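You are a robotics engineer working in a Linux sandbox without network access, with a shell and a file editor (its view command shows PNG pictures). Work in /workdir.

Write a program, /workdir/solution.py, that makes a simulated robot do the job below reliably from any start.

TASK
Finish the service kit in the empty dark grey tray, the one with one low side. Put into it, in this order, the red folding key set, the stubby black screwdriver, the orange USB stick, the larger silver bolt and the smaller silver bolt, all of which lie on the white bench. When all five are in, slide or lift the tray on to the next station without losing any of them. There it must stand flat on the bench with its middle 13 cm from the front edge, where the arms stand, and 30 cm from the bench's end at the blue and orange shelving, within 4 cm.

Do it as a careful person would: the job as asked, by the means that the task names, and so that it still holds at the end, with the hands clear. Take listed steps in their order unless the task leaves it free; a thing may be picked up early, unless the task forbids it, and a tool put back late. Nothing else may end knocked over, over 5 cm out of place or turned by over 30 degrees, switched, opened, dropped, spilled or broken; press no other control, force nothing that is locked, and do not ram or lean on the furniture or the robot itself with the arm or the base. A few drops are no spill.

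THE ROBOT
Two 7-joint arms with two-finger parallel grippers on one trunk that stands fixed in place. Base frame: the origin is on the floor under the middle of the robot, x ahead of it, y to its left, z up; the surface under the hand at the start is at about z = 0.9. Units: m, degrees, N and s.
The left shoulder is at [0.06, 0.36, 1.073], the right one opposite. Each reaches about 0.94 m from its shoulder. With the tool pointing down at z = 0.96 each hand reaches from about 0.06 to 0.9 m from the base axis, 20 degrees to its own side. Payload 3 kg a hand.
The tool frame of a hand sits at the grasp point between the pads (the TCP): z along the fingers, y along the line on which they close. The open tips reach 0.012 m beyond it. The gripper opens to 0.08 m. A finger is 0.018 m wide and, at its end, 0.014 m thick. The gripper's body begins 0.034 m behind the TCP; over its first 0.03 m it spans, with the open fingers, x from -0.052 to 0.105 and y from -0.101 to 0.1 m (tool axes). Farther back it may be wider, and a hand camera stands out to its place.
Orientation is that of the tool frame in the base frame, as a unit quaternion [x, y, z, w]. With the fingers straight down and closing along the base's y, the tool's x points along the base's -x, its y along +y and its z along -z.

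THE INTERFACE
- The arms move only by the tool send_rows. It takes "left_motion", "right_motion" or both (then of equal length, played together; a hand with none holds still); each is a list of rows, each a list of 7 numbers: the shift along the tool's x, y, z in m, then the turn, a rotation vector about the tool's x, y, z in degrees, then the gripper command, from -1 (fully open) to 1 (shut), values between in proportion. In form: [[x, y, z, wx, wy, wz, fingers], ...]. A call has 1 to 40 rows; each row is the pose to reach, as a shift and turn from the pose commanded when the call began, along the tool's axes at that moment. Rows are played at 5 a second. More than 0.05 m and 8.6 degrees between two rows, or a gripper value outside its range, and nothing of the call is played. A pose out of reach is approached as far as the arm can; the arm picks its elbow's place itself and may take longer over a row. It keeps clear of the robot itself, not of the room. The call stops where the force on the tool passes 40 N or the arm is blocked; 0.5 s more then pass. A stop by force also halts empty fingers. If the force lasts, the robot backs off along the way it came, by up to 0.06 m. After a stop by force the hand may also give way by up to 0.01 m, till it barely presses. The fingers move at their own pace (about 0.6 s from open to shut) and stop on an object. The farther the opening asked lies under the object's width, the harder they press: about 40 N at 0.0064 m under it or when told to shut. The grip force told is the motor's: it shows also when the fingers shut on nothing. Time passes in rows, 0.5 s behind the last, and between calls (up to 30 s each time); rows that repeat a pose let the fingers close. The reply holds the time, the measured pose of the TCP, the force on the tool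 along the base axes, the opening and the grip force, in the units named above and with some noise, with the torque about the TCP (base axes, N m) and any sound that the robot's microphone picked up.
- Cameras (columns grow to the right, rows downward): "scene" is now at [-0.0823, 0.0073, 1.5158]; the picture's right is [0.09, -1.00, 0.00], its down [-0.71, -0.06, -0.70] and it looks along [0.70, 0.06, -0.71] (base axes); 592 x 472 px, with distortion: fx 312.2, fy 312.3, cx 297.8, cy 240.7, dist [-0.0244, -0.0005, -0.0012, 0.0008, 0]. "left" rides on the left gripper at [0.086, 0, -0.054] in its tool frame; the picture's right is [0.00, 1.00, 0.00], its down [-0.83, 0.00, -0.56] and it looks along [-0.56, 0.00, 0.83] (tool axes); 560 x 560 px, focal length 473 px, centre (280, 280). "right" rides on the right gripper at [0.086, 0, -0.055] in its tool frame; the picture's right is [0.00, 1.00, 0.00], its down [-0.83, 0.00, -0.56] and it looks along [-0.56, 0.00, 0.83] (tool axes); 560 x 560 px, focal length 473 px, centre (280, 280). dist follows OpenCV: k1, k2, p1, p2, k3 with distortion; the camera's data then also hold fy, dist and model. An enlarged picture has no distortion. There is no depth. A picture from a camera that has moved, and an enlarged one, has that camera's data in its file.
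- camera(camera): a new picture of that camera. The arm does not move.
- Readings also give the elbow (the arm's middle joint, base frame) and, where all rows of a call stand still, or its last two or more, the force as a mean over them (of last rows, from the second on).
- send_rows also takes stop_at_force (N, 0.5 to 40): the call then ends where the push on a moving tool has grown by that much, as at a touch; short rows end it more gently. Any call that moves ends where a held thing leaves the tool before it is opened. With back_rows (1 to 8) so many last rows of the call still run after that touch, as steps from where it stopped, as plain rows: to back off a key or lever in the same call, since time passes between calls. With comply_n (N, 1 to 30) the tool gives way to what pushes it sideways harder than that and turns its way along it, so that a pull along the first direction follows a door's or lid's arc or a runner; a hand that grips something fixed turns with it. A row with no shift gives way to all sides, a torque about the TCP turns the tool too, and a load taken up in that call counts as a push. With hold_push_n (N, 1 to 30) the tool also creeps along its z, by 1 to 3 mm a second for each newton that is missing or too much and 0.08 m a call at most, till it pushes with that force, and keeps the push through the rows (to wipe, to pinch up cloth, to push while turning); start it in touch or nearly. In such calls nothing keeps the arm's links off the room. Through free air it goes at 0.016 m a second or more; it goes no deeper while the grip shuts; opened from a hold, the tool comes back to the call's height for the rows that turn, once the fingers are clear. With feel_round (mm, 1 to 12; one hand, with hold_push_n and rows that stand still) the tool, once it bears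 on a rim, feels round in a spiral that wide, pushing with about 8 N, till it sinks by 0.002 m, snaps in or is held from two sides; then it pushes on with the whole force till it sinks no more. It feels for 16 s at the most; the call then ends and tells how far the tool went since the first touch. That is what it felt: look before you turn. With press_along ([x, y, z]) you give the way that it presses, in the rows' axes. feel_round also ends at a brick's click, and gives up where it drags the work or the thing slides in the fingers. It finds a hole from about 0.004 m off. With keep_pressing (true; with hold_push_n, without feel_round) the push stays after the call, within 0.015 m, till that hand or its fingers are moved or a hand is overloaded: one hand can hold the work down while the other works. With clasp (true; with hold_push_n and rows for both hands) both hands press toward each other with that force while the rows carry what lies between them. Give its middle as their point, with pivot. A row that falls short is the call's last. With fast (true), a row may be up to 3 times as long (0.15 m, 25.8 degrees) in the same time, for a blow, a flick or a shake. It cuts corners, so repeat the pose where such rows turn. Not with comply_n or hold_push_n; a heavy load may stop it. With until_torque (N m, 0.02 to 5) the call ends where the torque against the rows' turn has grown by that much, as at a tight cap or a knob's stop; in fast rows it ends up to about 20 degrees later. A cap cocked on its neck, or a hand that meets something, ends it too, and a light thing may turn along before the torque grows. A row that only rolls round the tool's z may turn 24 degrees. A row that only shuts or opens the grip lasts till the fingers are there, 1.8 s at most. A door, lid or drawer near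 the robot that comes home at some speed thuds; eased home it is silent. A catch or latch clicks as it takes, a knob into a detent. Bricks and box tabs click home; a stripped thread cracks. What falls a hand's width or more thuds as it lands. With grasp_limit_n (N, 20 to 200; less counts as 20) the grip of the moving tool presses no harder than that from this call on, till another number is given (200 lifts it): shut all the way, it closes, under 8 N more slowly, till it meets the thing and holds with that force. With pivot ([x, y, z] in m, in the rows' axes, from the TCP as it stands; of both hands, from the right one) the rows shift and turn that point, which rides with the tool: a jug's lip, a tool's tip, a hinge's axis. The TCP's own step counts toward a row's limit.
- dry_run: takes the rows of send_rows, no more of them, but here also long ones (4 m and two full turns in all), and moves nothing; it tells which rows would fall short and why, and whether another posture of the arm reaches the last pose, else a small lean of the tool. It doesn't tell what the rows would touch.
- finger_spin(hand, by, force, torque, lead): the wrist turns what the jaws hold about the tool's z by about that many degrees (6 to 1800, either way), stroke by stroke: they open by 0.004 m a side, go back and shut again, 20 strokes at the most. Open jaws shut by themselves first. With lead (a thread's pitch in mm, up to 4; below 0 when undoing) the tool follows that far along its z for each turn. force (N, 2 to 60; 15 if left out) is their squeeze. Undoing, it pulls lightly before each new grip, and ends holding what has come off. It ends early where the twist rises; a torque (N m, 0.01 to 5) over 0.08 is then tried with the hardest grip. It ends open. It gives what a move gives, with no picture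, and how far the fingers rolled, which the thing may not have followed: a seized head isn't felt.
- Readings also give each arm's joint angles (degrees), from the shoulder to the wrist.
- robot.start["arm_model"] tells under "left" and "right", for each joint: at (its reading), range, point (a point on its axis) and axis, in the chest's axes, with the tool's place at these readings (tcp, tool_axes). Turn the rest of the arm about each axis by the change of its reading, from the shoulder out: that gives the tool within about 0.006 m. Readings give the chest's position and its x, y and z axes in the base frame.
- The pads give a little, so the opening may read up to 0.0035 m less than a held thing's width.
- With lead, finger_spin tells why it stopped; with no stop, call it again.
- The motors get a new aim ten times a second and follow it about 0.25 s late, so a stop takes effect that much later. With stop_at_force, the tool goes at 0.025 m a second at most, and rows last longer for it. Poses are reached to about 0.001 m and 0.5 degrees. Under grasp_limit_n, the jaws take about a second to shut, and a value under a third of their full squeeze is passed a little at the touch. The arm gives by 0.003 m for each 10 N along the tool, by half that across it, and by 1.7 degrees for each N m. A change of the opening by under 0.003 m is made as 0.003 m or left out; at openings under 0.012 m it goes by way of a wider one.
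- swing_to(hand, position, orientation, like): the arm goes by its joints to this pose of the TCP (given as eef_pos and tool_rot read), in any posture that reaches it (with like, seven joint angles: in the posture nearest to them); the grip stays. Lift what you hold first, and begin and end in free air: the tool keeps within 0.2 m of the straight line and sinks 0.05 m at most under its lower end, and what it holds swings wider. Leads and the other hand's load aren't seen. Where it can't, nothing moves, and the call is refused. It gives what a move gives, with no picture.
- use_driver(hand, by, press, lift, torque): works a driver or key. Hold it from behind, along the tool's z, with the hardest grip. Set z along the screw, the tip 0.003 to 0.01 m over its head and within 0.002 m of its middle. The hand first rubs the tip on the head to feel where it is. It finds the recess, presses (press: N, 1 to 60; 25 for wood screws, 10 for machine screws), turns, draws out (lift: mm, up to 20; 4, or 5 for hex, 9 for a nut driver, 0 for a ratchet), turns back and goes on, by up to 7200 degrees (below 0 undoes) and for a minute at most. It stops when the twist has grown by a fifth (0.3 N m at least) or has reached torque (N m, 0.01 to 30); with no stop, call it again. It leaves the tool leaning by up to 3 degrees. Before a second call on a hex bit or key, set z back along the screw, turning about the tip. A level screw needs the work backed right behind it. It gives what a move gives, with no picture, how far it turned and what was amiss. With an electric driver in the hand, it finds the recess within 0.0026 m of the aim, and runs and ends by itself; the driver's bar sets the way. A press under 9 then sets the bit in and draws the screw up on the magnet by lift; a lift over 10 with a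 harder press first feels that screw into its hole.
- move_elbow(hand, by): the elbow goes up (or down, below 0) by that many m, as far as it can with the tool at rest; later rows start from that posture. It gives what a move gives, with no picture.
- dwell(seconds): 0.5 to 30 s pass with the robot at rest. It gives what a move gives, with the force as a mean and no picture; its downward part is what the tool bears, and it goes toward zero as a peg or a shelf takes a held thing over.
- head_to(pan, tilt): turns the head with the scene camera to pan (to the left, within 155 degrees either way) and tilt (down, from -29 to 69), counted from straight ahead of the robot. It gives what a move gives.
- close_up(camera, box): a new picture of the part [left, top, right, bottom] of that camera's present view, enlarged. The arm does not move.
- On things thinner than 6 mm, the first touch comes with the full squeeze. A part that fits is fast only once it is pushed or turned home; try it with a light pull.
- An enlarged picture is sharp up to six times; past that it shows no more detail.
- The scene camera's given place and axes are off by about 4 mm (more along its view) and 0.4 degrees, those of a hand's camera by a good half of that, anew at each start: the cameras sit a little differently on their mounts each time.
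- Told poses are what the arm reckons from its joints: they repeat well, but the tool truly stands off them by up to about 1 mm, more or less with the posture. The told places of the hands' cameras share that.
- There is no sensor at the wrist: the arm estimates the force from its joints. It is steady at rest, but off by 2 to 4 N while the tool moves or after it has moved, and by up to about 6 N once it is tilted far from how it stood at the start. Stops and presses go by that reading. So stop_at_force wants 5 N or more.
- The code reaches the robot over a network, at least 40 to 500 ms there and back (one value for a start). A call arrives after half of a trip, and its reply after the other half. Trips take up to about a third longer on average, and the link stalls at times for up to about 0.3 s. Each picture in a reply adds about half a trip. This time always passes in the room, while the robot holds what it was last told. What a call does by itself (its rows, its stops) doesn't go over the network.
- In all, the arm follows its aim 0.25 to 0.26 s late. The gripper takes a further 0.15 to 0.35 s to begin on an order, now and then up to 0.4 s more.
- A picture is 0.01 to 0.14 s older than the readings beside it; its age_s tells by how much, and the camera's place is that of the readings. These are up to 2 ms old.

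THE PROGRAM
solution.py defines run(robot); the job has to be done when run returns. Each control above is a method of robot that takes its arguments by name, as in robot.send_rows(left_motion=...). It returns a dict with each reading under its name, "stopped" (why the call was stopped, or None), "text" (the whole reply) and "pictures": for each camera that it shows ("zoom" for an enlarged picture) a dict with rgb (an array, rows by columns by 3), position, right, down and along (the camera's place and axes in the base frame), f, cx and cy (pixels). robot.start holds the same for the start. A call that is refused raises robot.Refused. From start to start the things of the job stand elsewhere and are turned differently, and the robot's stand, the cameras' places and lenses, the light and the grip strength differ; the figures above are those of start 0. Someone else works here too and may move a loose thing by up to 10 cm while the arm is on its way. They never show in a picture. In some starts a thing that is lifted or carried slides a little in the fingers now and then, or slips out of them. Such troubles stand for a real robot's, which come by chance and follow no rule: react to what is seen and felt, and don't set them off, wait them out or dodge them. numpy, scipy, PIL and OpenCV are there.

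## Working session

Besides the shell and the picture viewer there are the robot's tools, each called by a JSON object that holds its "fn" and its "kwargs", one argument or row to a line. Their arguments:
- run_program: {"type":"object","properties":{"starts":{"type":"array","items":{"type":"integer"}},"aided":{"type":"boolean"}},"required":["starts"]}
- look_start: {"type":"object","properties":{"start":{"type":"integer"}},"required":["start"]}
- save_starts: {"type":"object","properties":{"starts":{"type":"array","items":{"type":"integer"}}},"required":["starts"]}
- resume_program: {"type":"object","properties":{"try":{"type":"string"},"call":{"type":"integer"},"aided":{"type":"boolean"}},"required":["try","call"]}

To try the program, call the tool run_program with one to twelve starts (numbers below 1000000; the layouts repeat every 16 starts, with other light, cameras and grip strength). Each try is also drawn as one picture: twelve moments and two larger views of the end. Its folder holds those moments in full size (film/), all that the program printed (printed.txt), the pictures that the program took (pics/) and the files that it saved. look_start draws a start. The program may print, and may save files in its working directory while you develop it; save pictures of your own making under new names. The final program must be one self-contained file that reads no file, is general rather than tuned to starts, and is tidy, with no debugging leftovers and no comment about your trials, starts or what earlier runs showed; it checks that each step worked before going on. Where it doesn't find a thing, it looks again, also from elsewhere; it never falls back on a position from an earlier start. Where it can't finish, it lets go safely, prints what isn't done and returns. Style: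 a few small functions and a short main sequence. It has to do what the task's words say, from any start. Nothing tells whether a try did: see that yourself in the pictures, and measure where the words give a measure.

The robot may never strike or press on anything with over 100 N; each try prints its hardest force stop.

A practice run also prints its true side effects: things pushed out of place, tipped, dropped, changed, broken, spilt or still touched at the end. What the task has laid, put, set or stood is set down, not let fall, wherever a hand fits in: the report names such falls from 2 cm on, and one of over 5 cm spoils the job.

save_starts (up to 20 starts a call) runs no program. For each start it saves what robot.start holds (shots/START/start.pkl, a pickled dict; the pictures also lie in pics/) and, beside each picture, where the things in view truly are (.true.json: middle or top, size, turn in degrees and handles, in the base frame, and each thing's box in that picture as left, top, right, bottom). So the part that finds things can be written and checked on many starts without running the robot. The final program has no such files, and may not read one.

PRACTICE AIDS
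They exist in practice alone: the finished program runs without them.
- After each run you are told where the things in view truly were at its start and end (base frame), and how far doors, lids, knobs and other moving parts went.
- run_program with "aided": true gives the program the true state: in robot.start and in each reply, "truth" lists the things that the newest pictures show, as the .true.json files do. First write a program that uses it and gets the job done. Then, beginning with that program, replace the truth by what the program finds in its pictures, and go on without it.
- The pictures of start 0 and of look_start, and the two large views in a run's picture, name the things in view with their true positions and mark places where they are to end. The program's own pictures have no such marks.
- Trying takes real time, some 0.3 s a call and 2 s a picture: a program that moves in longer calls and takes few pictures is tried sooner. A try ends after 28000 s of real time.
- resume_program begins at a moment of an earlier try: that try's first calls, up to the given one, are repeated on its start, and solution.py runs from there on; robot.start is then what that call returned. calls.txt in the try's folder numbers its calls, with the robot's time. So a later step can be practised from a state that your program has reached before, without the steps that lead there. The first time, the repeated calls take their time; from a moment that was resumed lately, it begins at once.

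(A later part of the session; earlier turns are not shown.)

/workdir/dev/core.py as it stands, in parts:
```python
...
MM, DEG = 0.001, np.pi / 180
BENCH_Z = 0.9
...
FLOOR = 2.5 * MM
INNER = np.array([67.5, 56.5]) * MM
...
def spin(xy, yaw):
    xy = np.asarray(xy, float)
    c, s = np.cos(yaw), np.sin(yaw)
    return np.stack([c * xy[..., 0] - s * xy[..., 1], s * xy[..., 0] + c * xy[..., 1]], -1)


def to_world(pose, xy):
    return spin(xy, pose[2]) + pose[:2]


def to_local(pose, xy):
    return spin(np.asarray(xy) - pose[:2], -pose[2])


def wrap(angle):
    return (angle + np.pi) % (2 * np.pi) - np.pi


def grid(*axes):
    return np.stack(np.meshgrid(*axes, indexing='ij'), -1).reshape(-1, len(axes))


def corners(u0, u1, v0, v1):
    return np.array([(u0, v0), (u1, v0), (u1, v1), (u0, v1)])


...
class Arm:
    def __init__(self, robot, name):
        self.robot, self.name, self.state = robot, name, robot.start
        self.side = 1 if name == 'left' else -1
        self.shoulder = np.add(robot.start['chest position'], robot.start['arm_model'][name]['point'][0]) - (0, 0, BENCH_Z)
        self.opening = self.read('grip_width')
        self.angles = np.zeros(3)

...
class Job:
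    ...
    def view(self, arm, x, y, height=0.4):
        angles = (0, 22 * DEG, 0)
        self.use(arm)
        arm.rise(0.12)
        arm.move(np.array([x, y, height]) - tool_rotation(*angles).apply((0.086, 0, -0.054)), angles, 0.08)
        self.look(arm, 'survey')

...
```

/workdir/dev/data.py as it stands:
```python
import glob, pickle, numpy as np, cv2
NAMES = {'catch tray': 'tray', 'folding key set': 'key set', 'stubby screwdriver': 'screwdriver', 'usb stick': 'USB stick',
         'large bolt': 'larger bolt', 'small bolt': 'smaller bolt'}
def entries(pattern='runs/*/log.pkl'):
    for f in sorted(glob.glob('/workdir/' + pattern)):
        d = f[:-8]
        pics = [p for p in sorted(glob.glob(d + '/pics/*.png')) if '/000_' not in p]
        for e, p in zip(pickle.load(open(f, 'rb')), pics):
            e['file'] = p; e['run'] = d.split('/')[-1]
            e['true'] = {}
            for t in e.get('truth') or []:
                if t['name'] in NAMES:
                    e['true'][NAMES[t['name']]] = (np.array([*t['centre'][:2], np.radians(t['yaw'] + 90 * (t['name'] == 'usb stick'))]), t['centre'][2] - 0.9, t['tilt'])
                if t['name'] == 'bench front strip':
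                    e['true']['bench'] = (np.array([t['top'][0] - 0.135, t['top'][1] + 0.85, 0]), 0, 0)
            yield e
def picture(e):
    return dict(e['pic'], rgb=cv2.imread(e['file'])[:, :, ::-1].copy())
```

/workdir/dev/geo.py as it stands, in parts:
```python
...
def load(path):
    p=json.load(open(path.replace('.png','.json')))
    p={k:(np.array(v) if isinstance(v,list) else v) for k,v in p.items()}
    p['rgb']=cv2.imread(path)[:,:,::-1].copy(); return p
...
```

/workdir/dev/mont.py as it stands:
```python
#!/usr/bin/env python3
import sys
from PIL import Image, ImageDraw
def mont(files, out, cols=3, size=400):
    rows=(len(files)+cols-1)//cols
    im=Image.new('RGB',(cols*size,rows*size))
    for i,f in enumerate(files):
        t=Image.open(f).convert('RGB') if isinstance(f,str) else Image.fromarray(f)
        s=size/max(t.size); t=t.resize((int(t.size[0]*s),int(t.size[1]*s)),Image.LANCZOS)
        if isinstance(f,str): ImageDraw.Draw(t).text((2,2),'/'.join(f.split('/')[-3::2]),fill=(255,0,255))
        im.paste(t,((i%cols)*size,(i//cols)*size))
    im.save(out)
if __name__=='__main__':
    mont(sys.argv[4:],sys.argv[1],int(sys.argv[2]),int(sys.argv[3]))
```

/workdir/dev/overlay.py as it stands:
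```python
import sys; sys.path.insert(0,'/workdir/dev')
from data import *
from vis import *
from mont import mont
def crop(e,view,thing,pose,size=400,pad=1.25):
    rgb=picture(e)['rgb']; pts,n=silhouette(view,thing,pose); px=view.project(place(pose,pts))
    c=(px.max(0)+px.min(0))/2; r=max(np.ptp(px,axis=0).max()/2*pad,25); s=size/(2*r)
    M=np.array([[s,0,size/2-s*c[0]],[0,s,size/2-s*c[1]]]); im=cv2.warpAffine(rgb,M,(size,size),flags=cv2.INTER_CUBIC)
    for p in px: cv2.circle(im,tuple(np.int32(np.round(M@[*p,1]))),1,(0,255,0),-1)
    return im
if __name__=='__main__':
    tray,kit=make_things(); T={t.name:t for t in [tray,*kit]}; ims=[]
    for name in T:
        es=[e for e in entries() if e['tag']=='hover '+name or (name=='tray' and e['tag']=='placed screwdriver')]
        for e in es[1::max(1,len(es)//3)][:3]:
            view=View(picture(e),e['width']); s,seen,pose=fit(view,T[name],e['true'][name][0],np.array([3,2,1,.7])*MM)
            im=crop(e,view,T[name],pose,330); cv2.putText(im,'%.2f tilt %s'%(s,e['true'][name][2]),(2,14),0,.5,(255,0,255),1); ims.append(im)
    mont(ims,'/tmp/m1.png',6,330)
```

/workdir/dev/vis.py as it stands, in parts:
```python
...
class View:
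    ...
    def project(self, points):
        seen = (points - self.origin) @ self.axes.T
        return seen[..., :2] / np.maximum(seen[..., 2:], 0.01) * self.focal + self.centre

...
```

View /tmp/m1.png

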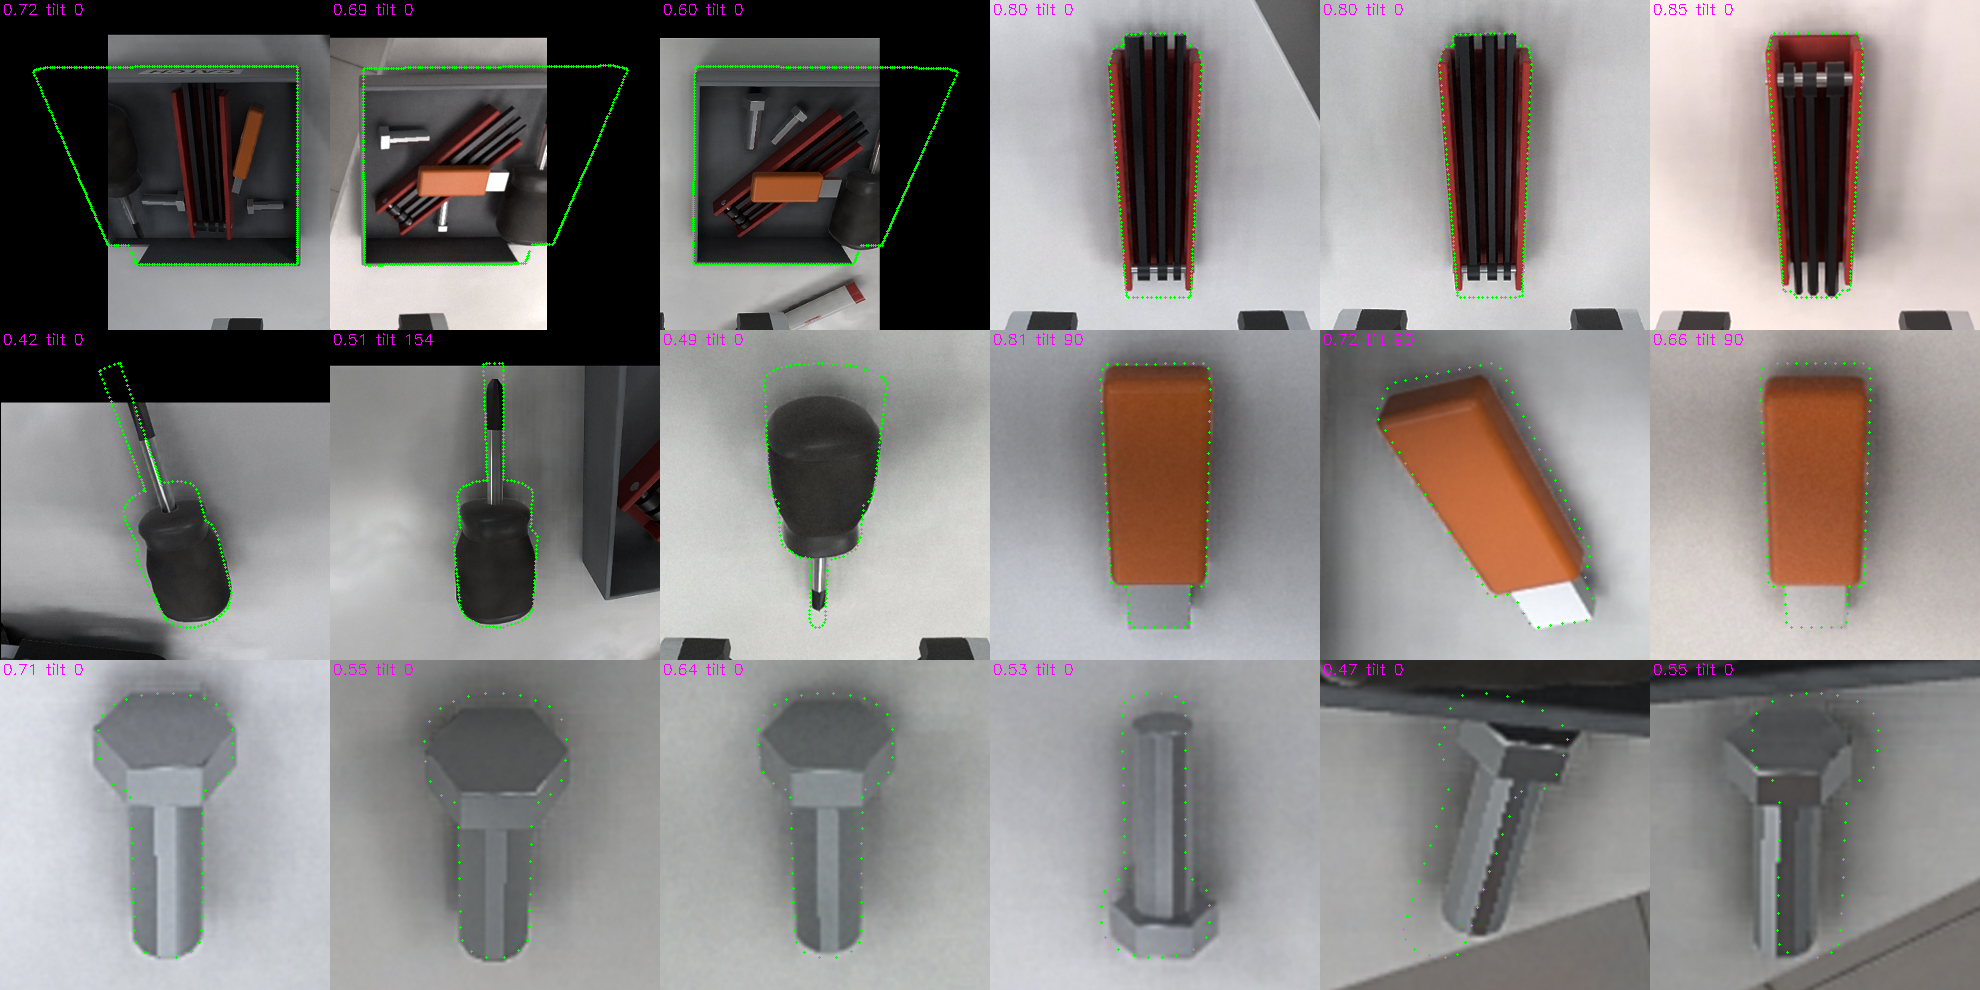

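```bash
cd /workdir && cat > /tmp/f.py <<'E'
import sys; sys.path.insert(0,'/workdir/dev')
from data import *
from vis import *
from mont import mont
ims=[]
for e in [e for e in entries() if e['tag']=='survey'][2::9][:4]:
    p=picture(e); v=View(p,e['width']); R=Rotation.from_quat(e['rot'])
    im=cv2.resize(p['rgb'][380:520,20:160],None,fx=3,fy=3,interpolation=cv2.INTER_CUBIC)
    pts=np.array([(9,-y,12) for y in np.linspace(40,54,8)]+[(x,-40,12) for x in np.linspace(-9,9,8)])*MM
    for q in v.project(e['pos']+R.apply(pts)): cv2.circle(im,tuple(np.int32((q-(20,380)+.5)*3)),2,(0,255,0),-1)
    ims.append(im)
mont(ims,'/tmp/m1.png',4,420)
E
python3 /tmp/f.py
```

```text
(no output)
```

View /tmp/m1.png

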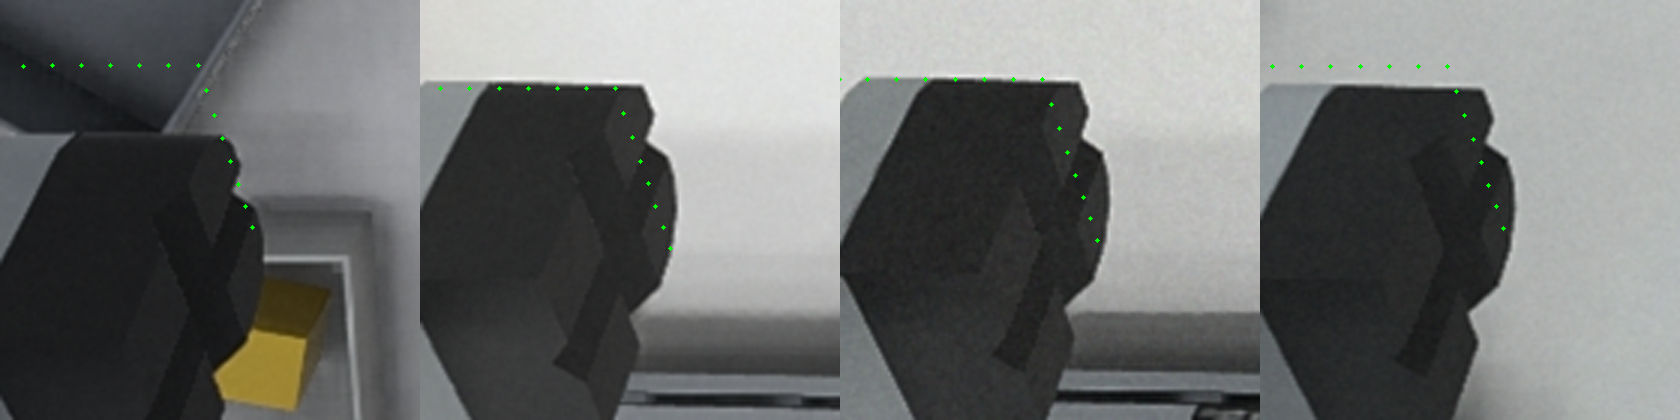

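```bash
cd /workdir && cat > dev/vis.py <<'E'
from dataclasses import dataclass
import cv2
import numpy as np
from scipy.spatial.transform import Rotation
from core import MM, DEG, BENCH_Z, FLOOR, INNER, spin, to_world, to_local, wrap, grid, corners


@dataclass(eq=False)
class Thing:
    name: str
    parts: np.ndarray
    bevel: float = 0.0
    pose: np.ndarray = None
    base: float = 0.0

    @property
    def size(self):
        return np.abs(self.parts[:, :2]).max()


def model(name, parts, bevel=0):
    both = [(u0, u1, *sides, z0, z1) for u0, u1, v0, v1, z0, z1 in parts for sides in ([(v0, v1), (-v1, -v0)] if v0 else [(-v1, v1)])]
    return Thing(name, np.array(both) * MM, bevel * MM)

SHAPES = {
 'tray': ([(-70, 70, 0, 59, 0, 2.5), (-70, -67.5, 0, 59, 0, 32), (67.5, 70, 0, 59, 0, 11), (-70, 40, 56.5, 59, 0, 32), (40, 70, 56.5, 59, 0, 11)], 0),
 'key set': ([(-47.5, 47.5, 0, 13, 0, 2), (-47.5, 47.5, 11, 13.5, 0, 16), (-40, 53.5, 0, 9, 9, 14)], 0),
 'screwdriver': ([(-26, 26, 0, 13.5, 3, 30), (-26, 12, 0, 17, 0, 33), (26, 67, 0, 3, 14, 20)], 5),
 'USB stick': ([(-20.5, 20.5, 0, 9, 0.5, 7.5), (20.5, 33, 0, 6, 2, 6)], 0),
 'larger bolt': ([(-15.3, 15.3, 0, 4, 1, 9), (-15.3, -10, 0, 7.2, 0, 13)], 0.3),
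 'smaller bolt': ([(-12.3, 12.3, 0, 3, 1, 7), (-12.3, -8.3, 0, 5.5, 0, 10)], 0.3)}
SHIFT = {'screwdriver': -21 * MM, 'USB stick': -6 * MM}

def make_things():
    things = [model(name, *shape) for name, shape in SHAPES.items()]
    return things[0], things[1:]

def true_pose(e, name):
    pose = e['true'][name][0]
    return np.array([*to_world(pose, (SHIFT.get(name, 0), 0)), pose[2]])


def ramp(values, low, high):
    return np.clip((values - low) / (high - low), 0, 1)


def place(poses, points):
    """Points (n, 3) in a thing's frame, seen in the base frame for each of the poses (..., 3)."""
    poses = np.asarray(poses)[..., None, :]
    xy = spin(points[:, :2], poses[..., 2]) + poses[..., :2]
    return np.concatenate([xy, np.broadcast_to(points[:, 2:], (*xy.shape[:-1], 1))], -1)


def solids(thing):
    section = spin((1, 0), np.arange(12) * 30 * DEG) if thing.bevel else corners(-1, 1, -1, 1)
    found = []
    for u0, u1, v0, v1, z0, z1 in thing.parts:
        middle, half = np.array([v0 + v1, z0 + z1 + 2 * thing.base]) / 2, np.array([v1 - v0, z1 - z0]) / 2
        cut = min(thing.bevel, half[0] / 2)
        found.append(np.array([(u, *(middle + point * (half - less))) for point in section
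                               for u, less in ((u0, cut), (u0 + cut, 0), (u1 - cut, 0), (u1, cut))]))
    return found


def sample(image, pixels):
    return cv2.remap(image, np.float32(pixels), None, cv2.INTER_LINEAR)


class View:
    def __init__(self, picture, opening, offset=np.zeros(3)):
        rgb = cv2.GaussianBlur(np.float32(picture['rgb']), (0, 0), 0.7) + 8
        self.colour = np.float32(np.log(rgb / np.percentile(rgb, 90, axis=(0, 1))))
        self.axes = np.array([picture[axis] for axis in ('right', 'down', 'along')])
        self.origin = np.array(picture['position']) - (0, 0, BENCH_Z) + offset @ self.axes
        self.focal, self.centre = picture['f'], np.array([picture['cx'], picture['cy']]) - 0.5
        rows, columns = np.indices(rgb.shape[:2])
        fingers = (rows > self.centre[1] + 0.24 * self.focal) & (abs(columns - self.centre[0]) > (4.6 * opening - 0.04) * self.focal)
        self.clear = np.float32(~fingers)
        self.fields, self.paints = {}, {}

    def project(self, points):
        seen = (points - self.origin) @ self.axes.T
        return seen[..., :2] / np.maximum(seen[..., 2:], 0.01) * self.focal + self.centre

    def edges(self, blur):
        blur = max(1, round(blur))
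        if blur not in self.fields:
            smooth = cv2.GaussianBlur(self.colour, (0, 0), blur * 0.7)
            slope = (cv2.Sobel(smooth, -1, 1, 0) + 1j * cv2.Sobel(smooth, -1, 0, 1)) * blur / 8
            field = (slope ** 2).mean(-1) / ((abs(slope) ** 2).mean(-1) + C0 ** 2)
            self.fields[blur] = np.float32(np.dstack([field.real, field.imag]))
        return self.fields[blur]

    def paint(self, name):
        if name not in self.paints:
            self.paints[name] = np.float32(self._paint(name))
        return self.paints[name]

    def _paint(self, name):
        red, green, blue = self.colour.transpose(2, 0, 1)
        dark, grey = -self.colour.mean(-1), 1 - ramp(np.ptp(self.colour, axis=-1), 0.12, 0.25)
        if name == 'tray':
            return ramp(dark, 0.25, 0.5)
        if name == 'key set':
            red = ramp(red - green - 2 * abs(green - blue), 0.1, 0.3)
            return cv2.morphologyEx(red, cv2.MORPH_CLOSE, np.ones((int(5 / self.origin[2]) | 1,) * 2))
        if name == 'screwdriver':
            return ramp(dark, 0.6, 1.1) * grey
        if name == 'USB stick':
            return ramp(np.minimum(red - green, green - blue), 0.2, 0.35)
        around = np.float32(cv2.medianBlur(np.uint8(np.clip(dark * 80 + 40, 0, 255)), 2 * int(6.5 / self.origin[2]) + 1)) / 80 - 0.5
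        return ramp(abs(dark - around), 0.05, 0.2) * grey * (1 - ramp(dark, 1.3, 1.6))

C0 = 0.04
PAD = [8.5, 39.0]

def camera_offset(views, position, rotation):
    tips = [(PAD[0], side * y, 12) for side in (-1, 1) for y in np.linspace(41, 48, 8)]
    pads = [(x, side * PAD[1], 12) for side in (-1, 1) for x in np.linspace(-7, -3, 8)]
    points = position + rotation.apply(np.array(tips + pads) * MM)
    offsets = grid(*[np.arange(-14, 15) * 0.5 * MM] * 3)
    upright = sample(sum(view.edges(2)[..., 0] for view in views), views[-1].project(points - (offsets @ views[-1].axes)[:, None]))
    score = upright @ np.repeat([-1, 1], 16) / 32 / len(views) - 0.01 * np.linalg.norm(offsets, axis=1) / MM
    return offsets[score.argmax()], score.max()


def silhouette(view, thing, pose):
    """Points on the thing's outline as the camera sees it, and their outward normals in the picture."""
    points, normals, hulls = [], [], []
    for solid in solids(thing):
        pixels = view.project(place(pose, solid))
        order = cv2.convexHull(np.float32(pixels), returnPoints=False)[:, 0]
        sides = np.roll(pixels[order], -1, 0) - pixels[order]
        lengths = np.linalg.norm(sides, axis=1)
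        outward = sides[:, ::-1] * (1, -1) / lengths[:, None]
        at = np.interp(np.arange(0.5, lengths.sum(), thing.size / 12 * view.focal / view.origin[2]), [0, *lengths.cumsum()], range(len(order) + 1))
        side, share = np.int32(at), (at % 1)[:, None]
        points += [solid[order][side] * (1 - share) + np.roll(solid[order], -1, 0)[side] * share]
        normals += [outward[side]]
        hulls += [(pixels[order], outward)]
    points, normals = np.vstack(points), np.vstack(normals)
    beyond = view.project(place(pose, points)) + normals * 0.5
    free = np.all([(((beyond[:, None] - hull) * outward).sum(-1) > 0).any(1) for hull, outward in hulls], 0)
    return points[free], normals[free]

W = [0.6, 0.3]

def match(view, thing, poses, points, normals, blur):
    pixels, field, paint = view.project(place(poses, points)), view.edges(blur), view.paint(thing.name)
    along = np.column_stack([normals[:, 0] ** 2 - normals[:, 1] ** 2, 2 * normals.prod(1)])
    edge, beside = ((sample(field, pixels + normals * away) * along).sum(-1) for away in (0, 3 * blur + 1))
    step = sample(paint, pixels - normals * (blur + 1)) - sample(paint, pixels + normals * (blur + 1))
    return edge.mean(-1), np.maximum(beside, 0).mean(-1), step.mean(-1)


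def fit(view, thing, pose, scales):
    steps = grid(*[np.arange(-3, 4)] * 3) / 2 * (1, 1, 1 / thing.size)
    for scale in scales:
        points, normals = silhouette(view, thing, pose)
        seen = sample(view.clear, view.project(place([pose], points)))[0] > 0.99
        if seen.mean() < 0.15:
            return 0, 0, pose, (0, 0, 0)
        poses = pose + steps * scale
        terms = match(view, thing, poses, points[seen], normals[seen], max(1, scale * view.focal / np.linalg.norm(view.origin - (*pose[:2], 0))))
        scores = terms[0] - W[0] * terms[1] + W[1] * terms[2]
        pose = poses[scores.argmax()]
    return scores.max(), seen.mean(), pose, [t[scores.argmax()] for t in terms]


def candidates(view, thing, allowed, count=5):
    cell = 1 * MM if thing.size < 0.02 else 2 * MM
    middle = view.origin[:2] - view.axes[2, :2] * view.origin[2] / view.axes[2, 2]
    span = np.arange(-view.origin[2], view.origin[2], cell)
    places = grid(span, span).reshape(len(span), -1, 2) + middle
    pixels = view.project(np.dstack([places, np.full(places.shape[:2], thing.base + thing.parts[:, 5].max() / 2)]))
    paint = sample(view.paint(thing.name) * view.clear, pixels)
    reach = int(thing.size * 1.7 / cell) + 6
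    offsets = grid(*[np.arange(-reach, reach + 1) * cell] * 2).reshape(2 * reach + 1, -1, 2)
    yaws, scores = np.arange(0, 180, 12) * DEG, []
    for yaw in yaws:
        u, v = np.moveaxis(abs(spin(offsets, -yaw)), -1, 0)
        gap = np.maximum(u - thing.parts[0, 1], v - thing.parts[0, 3])
        inside, ring = np.float32(gap < 0), np.float32((gap > 2 * cell) & (gap < 5 * cell + 0.15 * thing.size))
        scores.append(cv2.filter2D(paint, -1, inside / inside.sum() - ring / ring.sum(), borderType=cv2.BORDER_CONSTANT))
    best, found = np.max(scores, 0) * allowed(places), []
    while len(found) < count and best.max() > 0.2:
        peak = np.unravel_index(best.argmax(), best.shape)
        found.append((best[peak], np.array([*places[peak], yaws[np.argmax([score[peak] for score in scores])]])))
        best[np.linalg.norm(places - places[peak], axis=-1) < 0.7 * thing.size] = 0
    return found


def sightings(view, thing, allowed):
    found = []
    for likeness, pose in candidates(view, thing, allowed):
        scales = np.array([s for s in (6, 4, 2.5, 1.5, 1, 0.7) if s * MM < thing.size / 6]) * MM
        turns = (0, 90, 180, 270) if thing.name == 'tray' else (0, 180)
        score, seen, pose, terms = max((fit(view, thing, pose + (0, 0, turn * DEG), scales) for turn in turns), key=lambda f: f[0])
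        found.append((likeness, score, seen, pose, terms))
    return found
E
cat > dev/calib.py <<'E'
import sys,pickle; sys.path.insert(0,'/workdir/dev')
from data import *
from vis import *
np.set_printoptions(suppress=True,precision=1,linewidth=200)
def offsets(pattern='runs/*/log.pkl'):
    by={}
    for e in entries(pattern):
        if e['tag']=='survey' and len(by.setdefault((e['run'],e['arm']),[]))<2: by[(e['run'],e['arm'])].append(e)
    return {k:camera_offset([View(picture(e),e['width']) for e in es],es[-1]['pos'],Rotation.from_quat(es[-1]['rot'])) for k,es in by.items()}
if __name__=='__main__':
    o=offsets(); pickle.dump({k:v[0] for k,v in o.items()},open('/tmp/offsets.pkl','wb'))
    for k,v in o.items(): print(k,v[0]*1000,round(v[1],2))
    a=[]
    for s in range(16):
        st=pickle.load(open(f'/workdir/shots/{s}/start.pkl','rb'))
        for arm in ('left','right'):
            r=camera_offset([View(st['pictures'][arm],.08)],np.array(st[arm+'_eef_pos'])-(0,0,.9),Rotation.from_quat(st[arm+'_tool_rot'])); a.append([*r[0]*1000,r[1]*10])
    a=np.array(a); print(a.T); print(a.mean(0),a.std(0))
E
python3 dev/calib.py
```

```text
('005_start8', 'right') [ 0.  -0.5  2. ] 0.91
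('005_start8', 'left') [-1.5 -2.5  4.5] 0.8
('006_start101', 'right') [ 1.  1. -1.] 0.96
('006_start101', 'left') [ 1. -1.  6.] 0.9
('006_start17', 'right') [-0.5  1.5  1.5] 0.95
('006_start17', 'left') [-0.5 -3.  -2.5] 0.94
('006_start34', 'right') [-0.5  1.  -1. ] 0.95
('006_start34', 'left') [1.5 1.  3. ] 0.94
('006_start52', 'right') [ 0.   0.5 -0.5] 0.96
('006_start52', 'left') [-3. -2.  0.] 0.94
('006_start73', 'right') [ 0. -1.  0.] 0.93
('006_start73', 'left') [ 0.5 -1.5  0. ] 0.95
('006_start94', 'right') [ 0.  -1.5 -1. ] 0.95
('006_start94', 'left') [ 1.  -0.5  2. ] 0.94
('007_start52', 'right') [ 0.   0.  -0.5] 0.97
('007_start8', 'right') [ 0.5 -1.   1. ] 0.85
[[ 3.5 -1.  -0.5  3.5  0.   1.5 -1.   0.5  1.  -2.5 -1.5  2.   0.   2.5  1.5  2.  -2.   0.  -0.5 -2.  -1.  -1.5  1.5  0.   1.  -0.5  0.5  2.5 -1.5  4.   0.   1. ]
 [-2.  -1.  -2.  -1.  -1.5 -4.  -1.  -2.5 -0.5 -1.  -0.5  1.   0.   0.  -1.5 -1.5 -2.5 -1.  -1.5  1.   1.  -1.   0.5 -1.5  1.   1.5 -0.5 -2.  -2.5 -0.5 -1.5  0. ]
 [ 3.  -0.5 -1.   0.5  2.   0.   2.  -1.5  2.5 -0.5  7.  -0.5  5.5 -4.   3.   3.5  5.   1.   0.  -1.   0.5 -1.  -1.   7.   2.   1.   4.   1.  -0.5 -3.   2.   2.5]
 [ 9.2  7.4  8.8  7.8  9.5  6.5  9.1  8.9  9.2  7.7  8.8  7.6  9.   7.7  8.6  6.9  7.1  7.9  9.1  8.5  9.1  9.2  8.7  7.9  9.5  7.3  8.8  7.8  9.4  7.2  8.7  9.3]]
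[ 0.4 -0.9  1.3  8.4] [1.7 1.2 2.6 0.9]
```

```bash
cd /workdir && sed -i 's/PAD = \[8.5, 39.0\]/PAD = [7.6, 38.6]/' dev/vis.py && python3 dev/calib.py | tail -1 && cat > dev/shape.py <<'E'
import sys,pickle; sys.path.insert(0,'/workdir/dev')
from data import *
import vis
from vis import *
from overlay import crop
from mont import mont
np.set_printoptions(suppress=True,precision=2,linewidth=200)
O=pickle.load(open('/tmp/offsets.pkl','rb'))
tray,kit=make_things(); acc={}; ims={}
for e in entries():
    if e['tag'].startswith(('carry','lifted')): continue
    view=View(picture(e),e['width'],O[(e['run'],e['arm'])])
    for t in [tray,*kit]:
        if t.name not in e['true']: continue
        pose=true_pose(e,t.name)
        intray='tray' in e['true'] and t is not tray and (abs(to_local(e['true']['tray'][0],pose[:2]))<INNER).all()
        if intray or sample(view.clear,view.project(place([pose],np.vstack(solids(t))))).mean()<0.99: continue
        s,seen,p,terms=fit(view,t,pose,np.array([2.5,1.5,1,.7])*MM)
        d=p[:2]-pose[:2]; kind='far' if view.origin[2]>0.2 else 'near'
        acc.setdefault((t.name,kind),[]).append([s,*terms,*Rotation.from_quat(e['rot']).inv().apply([*d,0])[:2]*1000,*spin(d,-pose[2])*1000,wrap(p[2]-pose[2])/DEG])
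        if kind=='near' or t is tray:
            im=crop(e,view,t,pose,280); cv2.putText(im,'%.2f tilt %s'%(s,e['true'][t.name][2]),(2,14),0,.5,(255,0,255),1); ims.setdefault(t.name,[]).append(im)
print('score edge beside step | tool x y | own u v | yaw')
for k,v in sorted(acc.items()): print(k,len(v),'\n  mean',np.mean(v,0),'\n  sd  ',np.std(v,0),'min',np.min(v,0)[0].round(2))
mont(ims['screwdriver'][:14:2]+ims['USB stick'][:3]+ims['smaller bolt'][:4],'/tmp/m1.png',7,280)
E
python3 dev/shape.py
```

```text
[ 0.2 -0.2  1.8  8.4] [1.8 1.3 2.7 0.9]
score edge beside step | tool x y | own u v | yaw
('USB stick', 'far') 14 
  mean [ 0.64  0.69  0.26  0.38  2.61  1.41 -2.09  1.69 -0.76] 
  sd   [0.07 0.06 0.03 0.07 1.52 0.96 1.52 1.7  1.62] min 0.51
('USB stick', 'near') 9 
  mean [ 0.7   0.71  0.28  0.53  0.38  0.13 -0.22  0.34 -0.24] 
  sd   [0.06 0.04 0.03 0.13 1.09 0.66 0.82 0.98 0.91] min 0.63
('key set', 'far') 11 
  mean [ 0.93  0.82  0.22  0.81  0.14 -0.64 -0.5  -0.67  0.01] 
  sd   [0.04 0.04 0.06 0.04 1.23 1.4  1.28 1.34 0.43] min 0.86
('key set', 'near') 9 
  mean [ 0.91  0.82  0.23  0.75 -0.06  0.15  0.42 -0.07  0.06] 
  sd   [0.04 0.02 0.03 0.03 0.76 0.5  0.63 0.52 0.37] min 0.84
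('larger bolt', 'far') 13 
  mean [ 0.51  0.53  0.22  0.4   2.85 -0.1  -1.3   0.08 -1.24] 
  sd   [0.13 0.11 0.04 0.18 2.34 2.05 2.14 3.54 6.63] min 0.16
('larger bolt', 'near') 7 
  mean [ 0.49  0.52  0.2   0.3   1.85 -0.23 -0.44 -0.9  -4.33] 
  sd   [0.13 0.13 0.05 0.08 1.72 1.85 2.5  1.61 8.04] min 0.31
('screwdriver', 'far') 18 
  mean [ 0.76  0.68  0.14  0.56  0.13 -0.8   3.14 -0.77 -1.04] 
  sd   [0.07 0.07 0.06 0.08 2.97 2.38 1.42 1.77 2.81] min 0.59
('screwdriver', 'near') 15 
  mean [ 0.7   0.63  0.13  0.49  1.05 -0.14  2.07  0.05 -0.52] 
  sd   [0.07 0.05 0.04 0.05 2.58 1.13 1.91 1.15 1.98] min 0.52
('smaller bolt', 'far') 26 
  mean [ 0.5   0.52  0.23  0.4   2.44  0.56  0.88 -0.46 -1.56] 
  sd   [0.09 0.1  0.05 0.12 2.31 2.83 2.87 3.3  7.5 ] min 0.24
('smaller bolt', 'near') 8 
  mean [ 0.43  0.48  0.23  0.3   1.95 -1.06  1.02  1.27 -0.73] 
  sd   [0.12 0.11 0.03 0.1  1.71 1.77 2.08 2.03 9.33] min 0.3
('tray', 'far') 41 
  mean [0.51 0.44 0.09 0.39 0.81 0.94 1.   0.73 0.02] 
  sd   [0.07 0.08 0.05 0.09 2.15 1.54 2.09 1.7  0.49] min 0.33
```

View /tmp/m1.png

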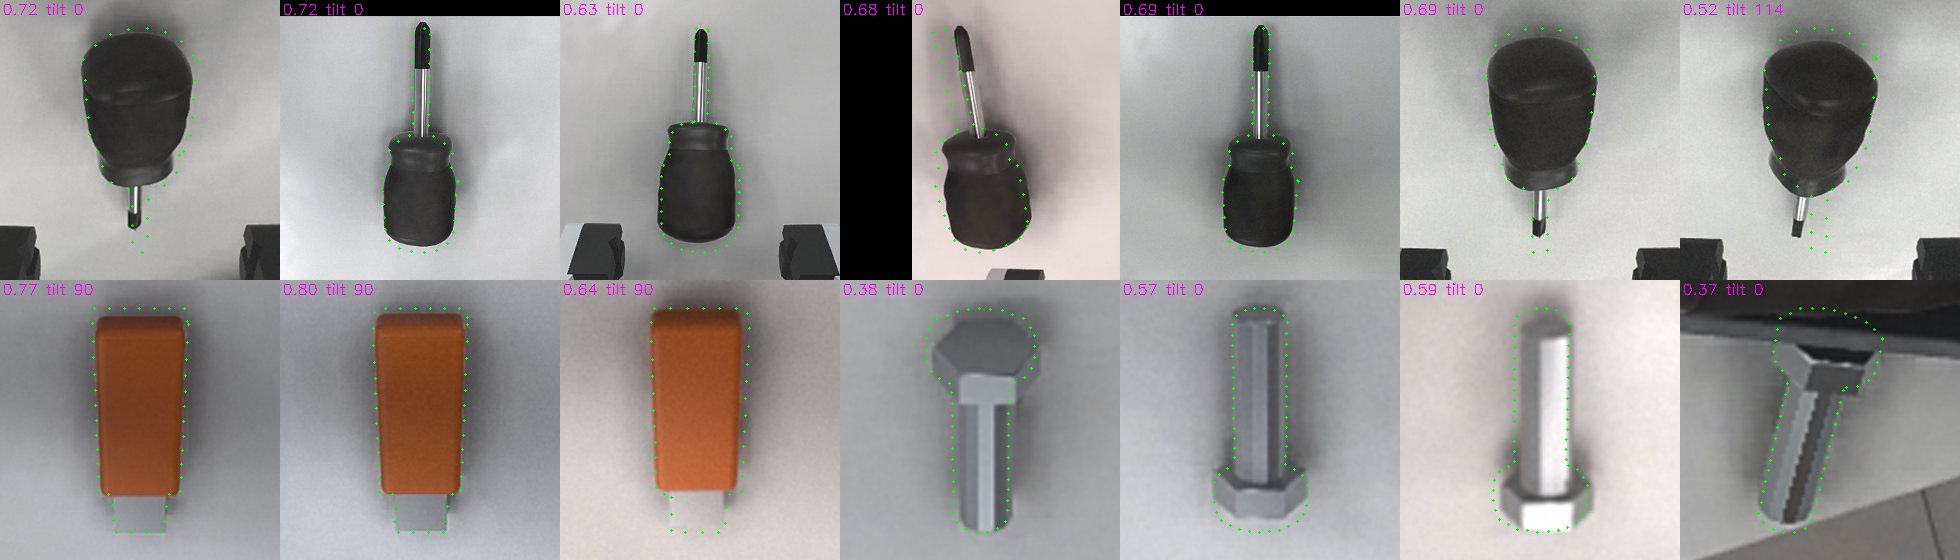

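```bash
cd /workdir && sed -i "s#^mont(ims.*#mont(ims['tray'][1::7][:6],'/tmp/m1.png',3,520)#; s/pose,280/pose,520/; s/t,p,280)/t,p,520)/" dev/shape.py && python3 dev/shape.py >/dev/null
```

```text
(no output)
```

View /tmp/m1.png

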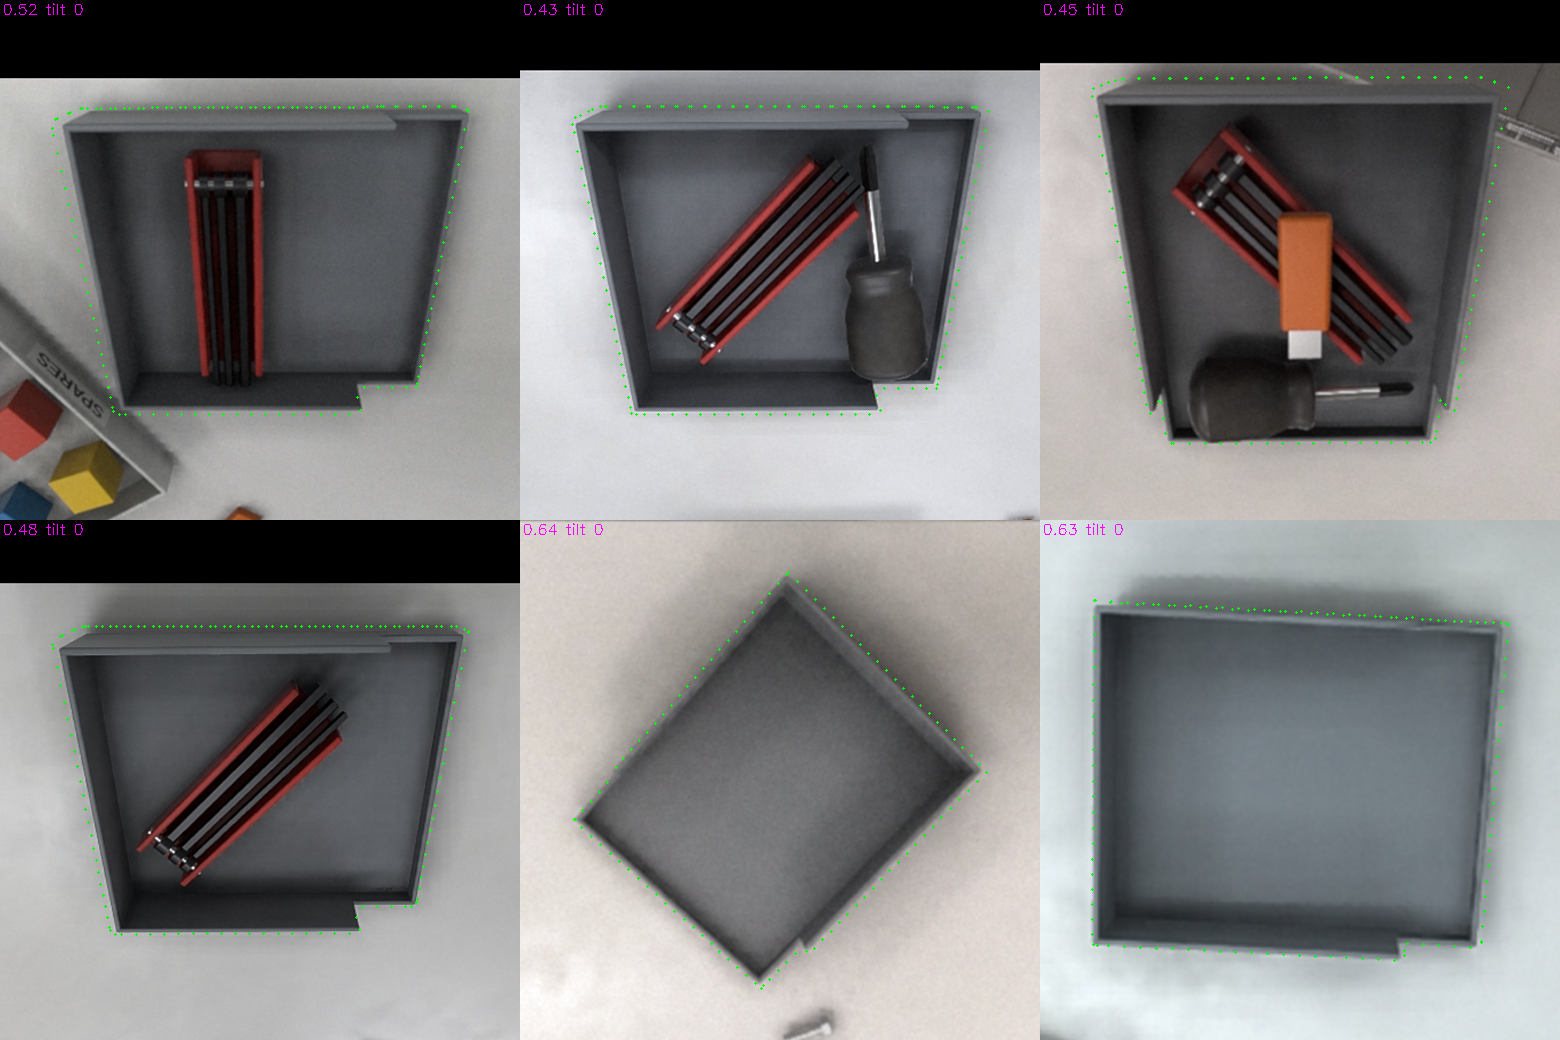

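```bash
cd /workdir && python3 - <<'E'
import json
for t in json.load(open('shots/0/pics/000_scene.true.json')):
    if any(k in t['name'] for k in ('tray','bolt','usb','key set','stubby')): print(t)
E
cat > /tmp/scale.py <<'E'
import sys,pickle; sys.path.insert(0,'/workdir/dev')
from data import *
import vis
from vis import *
np.set_printoptions(suppress=True,precision=2,linewidth=200)
O=pickle.load(open('/tmp/offsets.pkl','rb')); vis.W[:]=[0,0]; vis.C0=0.1
tray,kit=make_things(); acc={}
def T(a,b,h=32,l=11,s=40): return model('tray',[(-a,a,0,b,0,2.5),(-a,2.5-a,0,b,0,h),(a-2.5,a,0,b,0,l),(-a,s,b-2.5,b,0,h),(s,a,b-2.5,b,0,l)])
for e in entries():
    if not e['tag'].startswith('placed') or 'tray' not in e['true']: continue
    k=(e['run'],e['arm'])
    if len(acc.get(k,[]))>=2: continue
    view=View(picture(e),e['width'],O[k]*(1,1,0)); pose=true_pose(e,'tray')
    if sample(view.clear,view.project(place([pose],np.vstack(solids(tray))))).mean()<0.99: continue
    r=max((fit(view,T(a,b),pose,np.array([1.5,.7,.4])*MM)[0],a,b) for a in np.arange(66,72,.75) for b in np.arange(55,61,.75))
    acc.setdefault(k,[]).append(r)
for k,v in acc.items(): print(k,O[k][2]*1000,np.array(v).ravel())
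E
python3 /tmp/scale.py
```

```text
('005_start8', 'right') 2.5 [ 0.51 67.5  55.    0.56 67.5  55.  ]
('005_start8', 'left') 6.0 [ 0.67 68.25 55.75  0.8  68.25 57.25]
('006_start101', 'right') 0.0 [ 0.47 66.75 55.    0.52 66.   55.  ]
('006_start101', 'left') 7.0 [ 0.69 68.25 57.25  0.71 69.   55.75]
('006_start17', 'right') 2.5 [ 0.59 66.75 55.    0.62 66.75 55.  ]
('006_start17', 'left') -1.0 [ 0.57 66.   55.75  0.46 66.   56.5 ]
('006_start34', 'right') 0.0 [ 0.51 66.   55.  ]
('006_start34', 'left') 4.0 [ 0.65 67.5  55.  ]
('006_start52', 'left') 1.0 [ 0.49 66.75 55.    0.55 66.75 55.  ]
('006_start73', 'right') 1.0 [ 0.44 66.75 55.    0.46 66.75 55.75]
('006_start73', 'left') 1.0 [ 0.72 66.   55.75  0.46 66.75 55.  ]
('006_start94', 'left') 3.5 [ 0.63 67.5  55.    0.74 66.75 56.5 ]
('006_start94', 'right') 0.0 [ 0.47 66.   55.    0.47 66.   55.  ]Traceback (most recent call last):
  File "<stdin>", line 3, in <module>
  File "<stdin>", line 3, in <genexpr>
TypeError: string indices must be integers, not 'str'
```

```bash
cd /workdir && python3 - <<'E'
import json
d=json.load(open('shots/0/pics/000_scene.true.json'))
d=[v for v in d.values() if isinstance(v,list)][0]
for t in d:
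    if any(k in t['name'] for k in ('tray','bolt','usb','key set','stubby')): print(t)
E
cat > dev/shapefit.py <<'E'
import sys,pickle; sys.path.insert(0,'/workdir/dev')
from data import *
import vis
from vis import *
np.set_printoptions(suppress=True,precision=2,linewidth=200)
O=pickle.load(open('/tmp/offsets.pkl','rb')); vis.W[:]=[0,0.3]; vis.C0=0.1
B={
'tray':(lambda a,b,h,l,s: model('tray',[(-a,a,0,b,0,2.5),(-a,2.5-a,0,b,0,h),(a-2.5,a,0,b,0,l),(-a,s,b-2.5,b,0,h),(s,a,b-2.5,b,0,l)]),[67,56,31,10,40]),
'screwdriver':(lambda a,r,b,R,c,t,z,bev,zs: model('screwdriver',[(-a,a,0,r,z-r,z+r),(-a,b,0,R,z-R,z+R),(a,t,0,c,zs-c,zs+c)],bev),[25,13.5,12,17,3,65,16.5,5,17]),
'USB stick':(lambda a,b,z0,z1,t,c: model('USB stick',[(-a,a,0,b,z0,z1),(a,t,0,c,2,6)]),[20,8.5,1,7,32,6]),
'larger bolt':(lambda a,r,h,R,z,H: model('larger bolt',[(-a,a,0,r,z-r,z+r),(-a,h-a,0,R,0,H)],.3),[15,4,5,7,5,13]),
'smaller bolt':(lambda a,r,h,R,z,H: model('smaller bolt',[(-a,a,0,r,z-r,z+r),(-a,h-a,0,R,0,H)],.3),[12,3,4,5.5,4,10])}
name=sys.argv[1]; build,x=B[name]; x=np.array(x,float); t=build(*x); data=[]
for e in entries():
    if e['tag'].startswith(('carry','lifted')) or name not in e['true']: continue
    view=View(picture(e),e['width'],O[(e['run'],e['arm'])]-(0,0,.0018)); pose=true_pose(e,name)
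    if name!='tray' and 'tray' in e['true'] and (abs(to_local(e['true']['tray'][0],pose[:2]))<INNER).all(): continue
    if sample(view.clear,view.project(place([pose],np.vstack(solids(t))))).mean()>0.99: data.append([view,pose,pose])
data=sorted(data,key=lambda d:d[0].origin[2]); data=data[:14]+data[14::4][:6]
def score(x,scale):
    t=build(*x); s=[]
    for view,pose,_ in data:
        p,n=silhouette(view,t,pose); steps=grid(*[np.arange(-1,2)]*2,[0])*scale*.7
        m=match(view,t,pose+steps,p,n,max(1,scale*view.focal/np.linalg.norm(view.origin-(*pose[:2],0)))); s.append((m[0]+.3*m[2]).max())
    return np.mean(s)
k=1 if 'bolt' not in name else .5
for scale,step in [(2*k,1.5*k),(1.2*k,1*k),(1*k,.5*k),(.7*k,.5*k),(.7*k,.25*k)]:
    for rep in range(3):
        for d in data: d[1]=fit(d[0],build(*x),d[2],np.array([max(scale,1),scale])*MM)[2]
        best=score(x,scale*MM)
        for i in range(len(x)):
            for sgn in (1,-1):
                while True:
                    y=x.copy(); y[i]+=sgn*step; s=score(y,scale*MM)
                    if s<=best+1e-4: break
                    x,best=y,s
    print(name,scale,x,round(best,3))
d=np.array([spin(p[:2]-q[:2],-q[2]) for _,p,q in data])*1000; print(' own offset',d.mean(0),d.std(0))
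E
(python3 dev/shapefit.py tray; python3 dev/shapefit.py 'USB stick'; python3 dev/shapefit.py 'smaller bolt') > /tmp/a.txt & (python3 dev/shapefit.py screwdriver;  python3 dev/shapefit.py 'larger bolt') > /tmp/b.txt; wait; cat /tmp/a.txt /tmp/b.txt
```

```text
{'name': 'folding key set', 'centre': [0.662, -0.235, 0.908], 'size': [0.095, 0.028, 0.016], 'yaw': -14.0, 'tilt': 0, 'foot_top_z': [0.9, 0.916], 'box': [394, 204, 408, 229]}
{'name': 'catch tray', 'centre': [0.489, -0.02, 0.916], 'size': [0.14, 0.118, 0.032], 'yaw': -10.0, 'tilt': 0, 'foot_top_z': [0.9, 0.932], 'box': [300, 231, 354, 280]}
{'name': 'stubby screwdriver', 'centre': [0.517, -0.275, 0.916], 'size': [0.095, 0.036, 0.033], 'yaw': -158.0, 'tilt': 0, 'foot_top_z': [0.9, 0.933], 'handles': [[0.541, -0.265, 0.916]], 'box': [411, 235, 435, 265]}
{'name': 'usb stick', 'centre': [0.776, 0.115, 0.904], 'size': [0.018, 0.008, 0.054], 'yaw': -70.0, 'tilt': 90, 'foot_top_z': [0.9, 0.908], 'box': [286, 183, 294, 195]}
{'name': 'large bolt', 'centre': [0.653, -0.122, 0.907], 'size': [0.031, 0.015, 0.014], 'yaw': -107.0, 'tilt': 0, 'foot_top_z': [0.9, 0.914], 'box': [358, 212, 369, 219]}
{'name': 'small bolt', 'centre': [0.561, 0.249, 0.905], 'size': [0.025, 0.011, 0.01], 'yaw': 98.0, 'tilt': 0, 'foot_top_z': [0.9, 0.91], 'box': [230, 228, 240, 232]}
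tray 2 [67. 56. 31. 13. 40.] 0.867
tray 1.2 [67. 56. 31. 13. 40.] 0.722
tray 1 [67. 56. 31. 13. 40.] 0.716
tray 0.7 [67.  56.  32.  11.5 39. ] 0.592
tray 0.7 [67.  56.  32.  11.5 39. ] 0.592
 own offset [-0.03 -0.25] [1.04 1.14]
USB stick 2 [20.   8.5  1.   8.5 21.5  3. ] 1.082
USB stick 1.2 [20.   8.5  3.   8.5 21.5  3. ] 1.051
USB stick 1 [20.   8.5  3.   8.  21.   3. ] 1.022
USB stick 0.7 [20.   8.5  2.   7.5 21.5  3. ] 1.003
USB stick 0.7 [20.    8.5   1.75  7.5  21.5   3.  ] 1.006
 own offset [-1.29  0.33] [1.01 0.92]
smaller bolt 1.0 [12.    3.75  7.75  5.5   3.25  7.  ] 0.523
smaller bolt 0.6 [12.    3.75  7.75  5.5   3.25  7.  ] 0.424
smaller bolt 0.5 [11.75  3.75  8.    5.5   3.25  7.  ] 0.365
smaller bolt 0.35 [11.75  3.5   8.    5.5   3.25  6.75] 0.362
smaller bolt 0.35 [11.75  3.38  8.    5.5   3.25  6.75] 0.363
 own offset [0.16 0.03] [1.41 1.54]
screwdriver 2 [26.5 13.5 10.5 17.   3.  65.  16.5  5.  17. ] 0.942
screwdriver 1.2 [25.5 13.5  9.5 17.   3.  64.  16.5  5.  16. ] 0.859
screwdriver 1 [25.5 13.5  9.5 17.   3.  64.  16.   5.  15. ] 0.831
screwdriver 0.7 [25.  13.5  9.5 17.   2.5 64.  16.   5.  15.5] 0.746
screwdriver 0.7 [25.  13.5  9.5 17.   2.5 64.  16.   5.  15.5] 0.746
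 own offset [ 1.64 -0.19] [1.01 1.06]
larger bolt 1.0 [15.75  4.    7.25  7.    5.   12.25] 0.475
larger bolt 0.6 [15.75  4.    7.25  7.    4.5  11.75] 0.427
larger bolt 0.5 [15.5   4.    6.75  7.25  4.5  11.75] 0.378
larger bolt 0.35 [15.25  4.    6.5   7.25  4.75 12.  ] 0.376
larger bolt 0.35 [15.25  4.    6.5   7.25  4.88 12.  ] 0.376
 own offset [-0.65  0.1 ] [0.99 0.98]
```

```bash
cd /workdir && cat > /tmp/r.py <<'E'
import sys,pickle; sys.path.insert(0,'/workdir/dev')
from data import *
from vis import *
from mont import mont
O=pickle.load(open('/tmp/offsets.pkl','rb')); ims=[]
es=[e for e in entries() if e['file'].endswith(('006_start73/pics/039_right.png','006_start73/pics/008_left.png'))]
for e in es:
    p=picture(e); view=View(p,e['width'],O[(e['run'],e['arm'])]); pose=true_pose(e,'tray')
    for z in (0,.032):
        g=grid(np.arange(-80,80,.25),np.arange(-80,80,.25)).reshape(640,640,2)[...,::-1]*MM
        im=sample(p['rgb'],view.project(np.dstack([to_world(pose,g),np.full((640,640),z)]))).copy()
        cv2.rectangle(im,(40,84),(600,556),(0,255,0),1); ims.append(im)
mont(ims[1:],'/tmp/m1.png',3,640)
E
python3 /tmp/r.py
```

```text
(no output)
```

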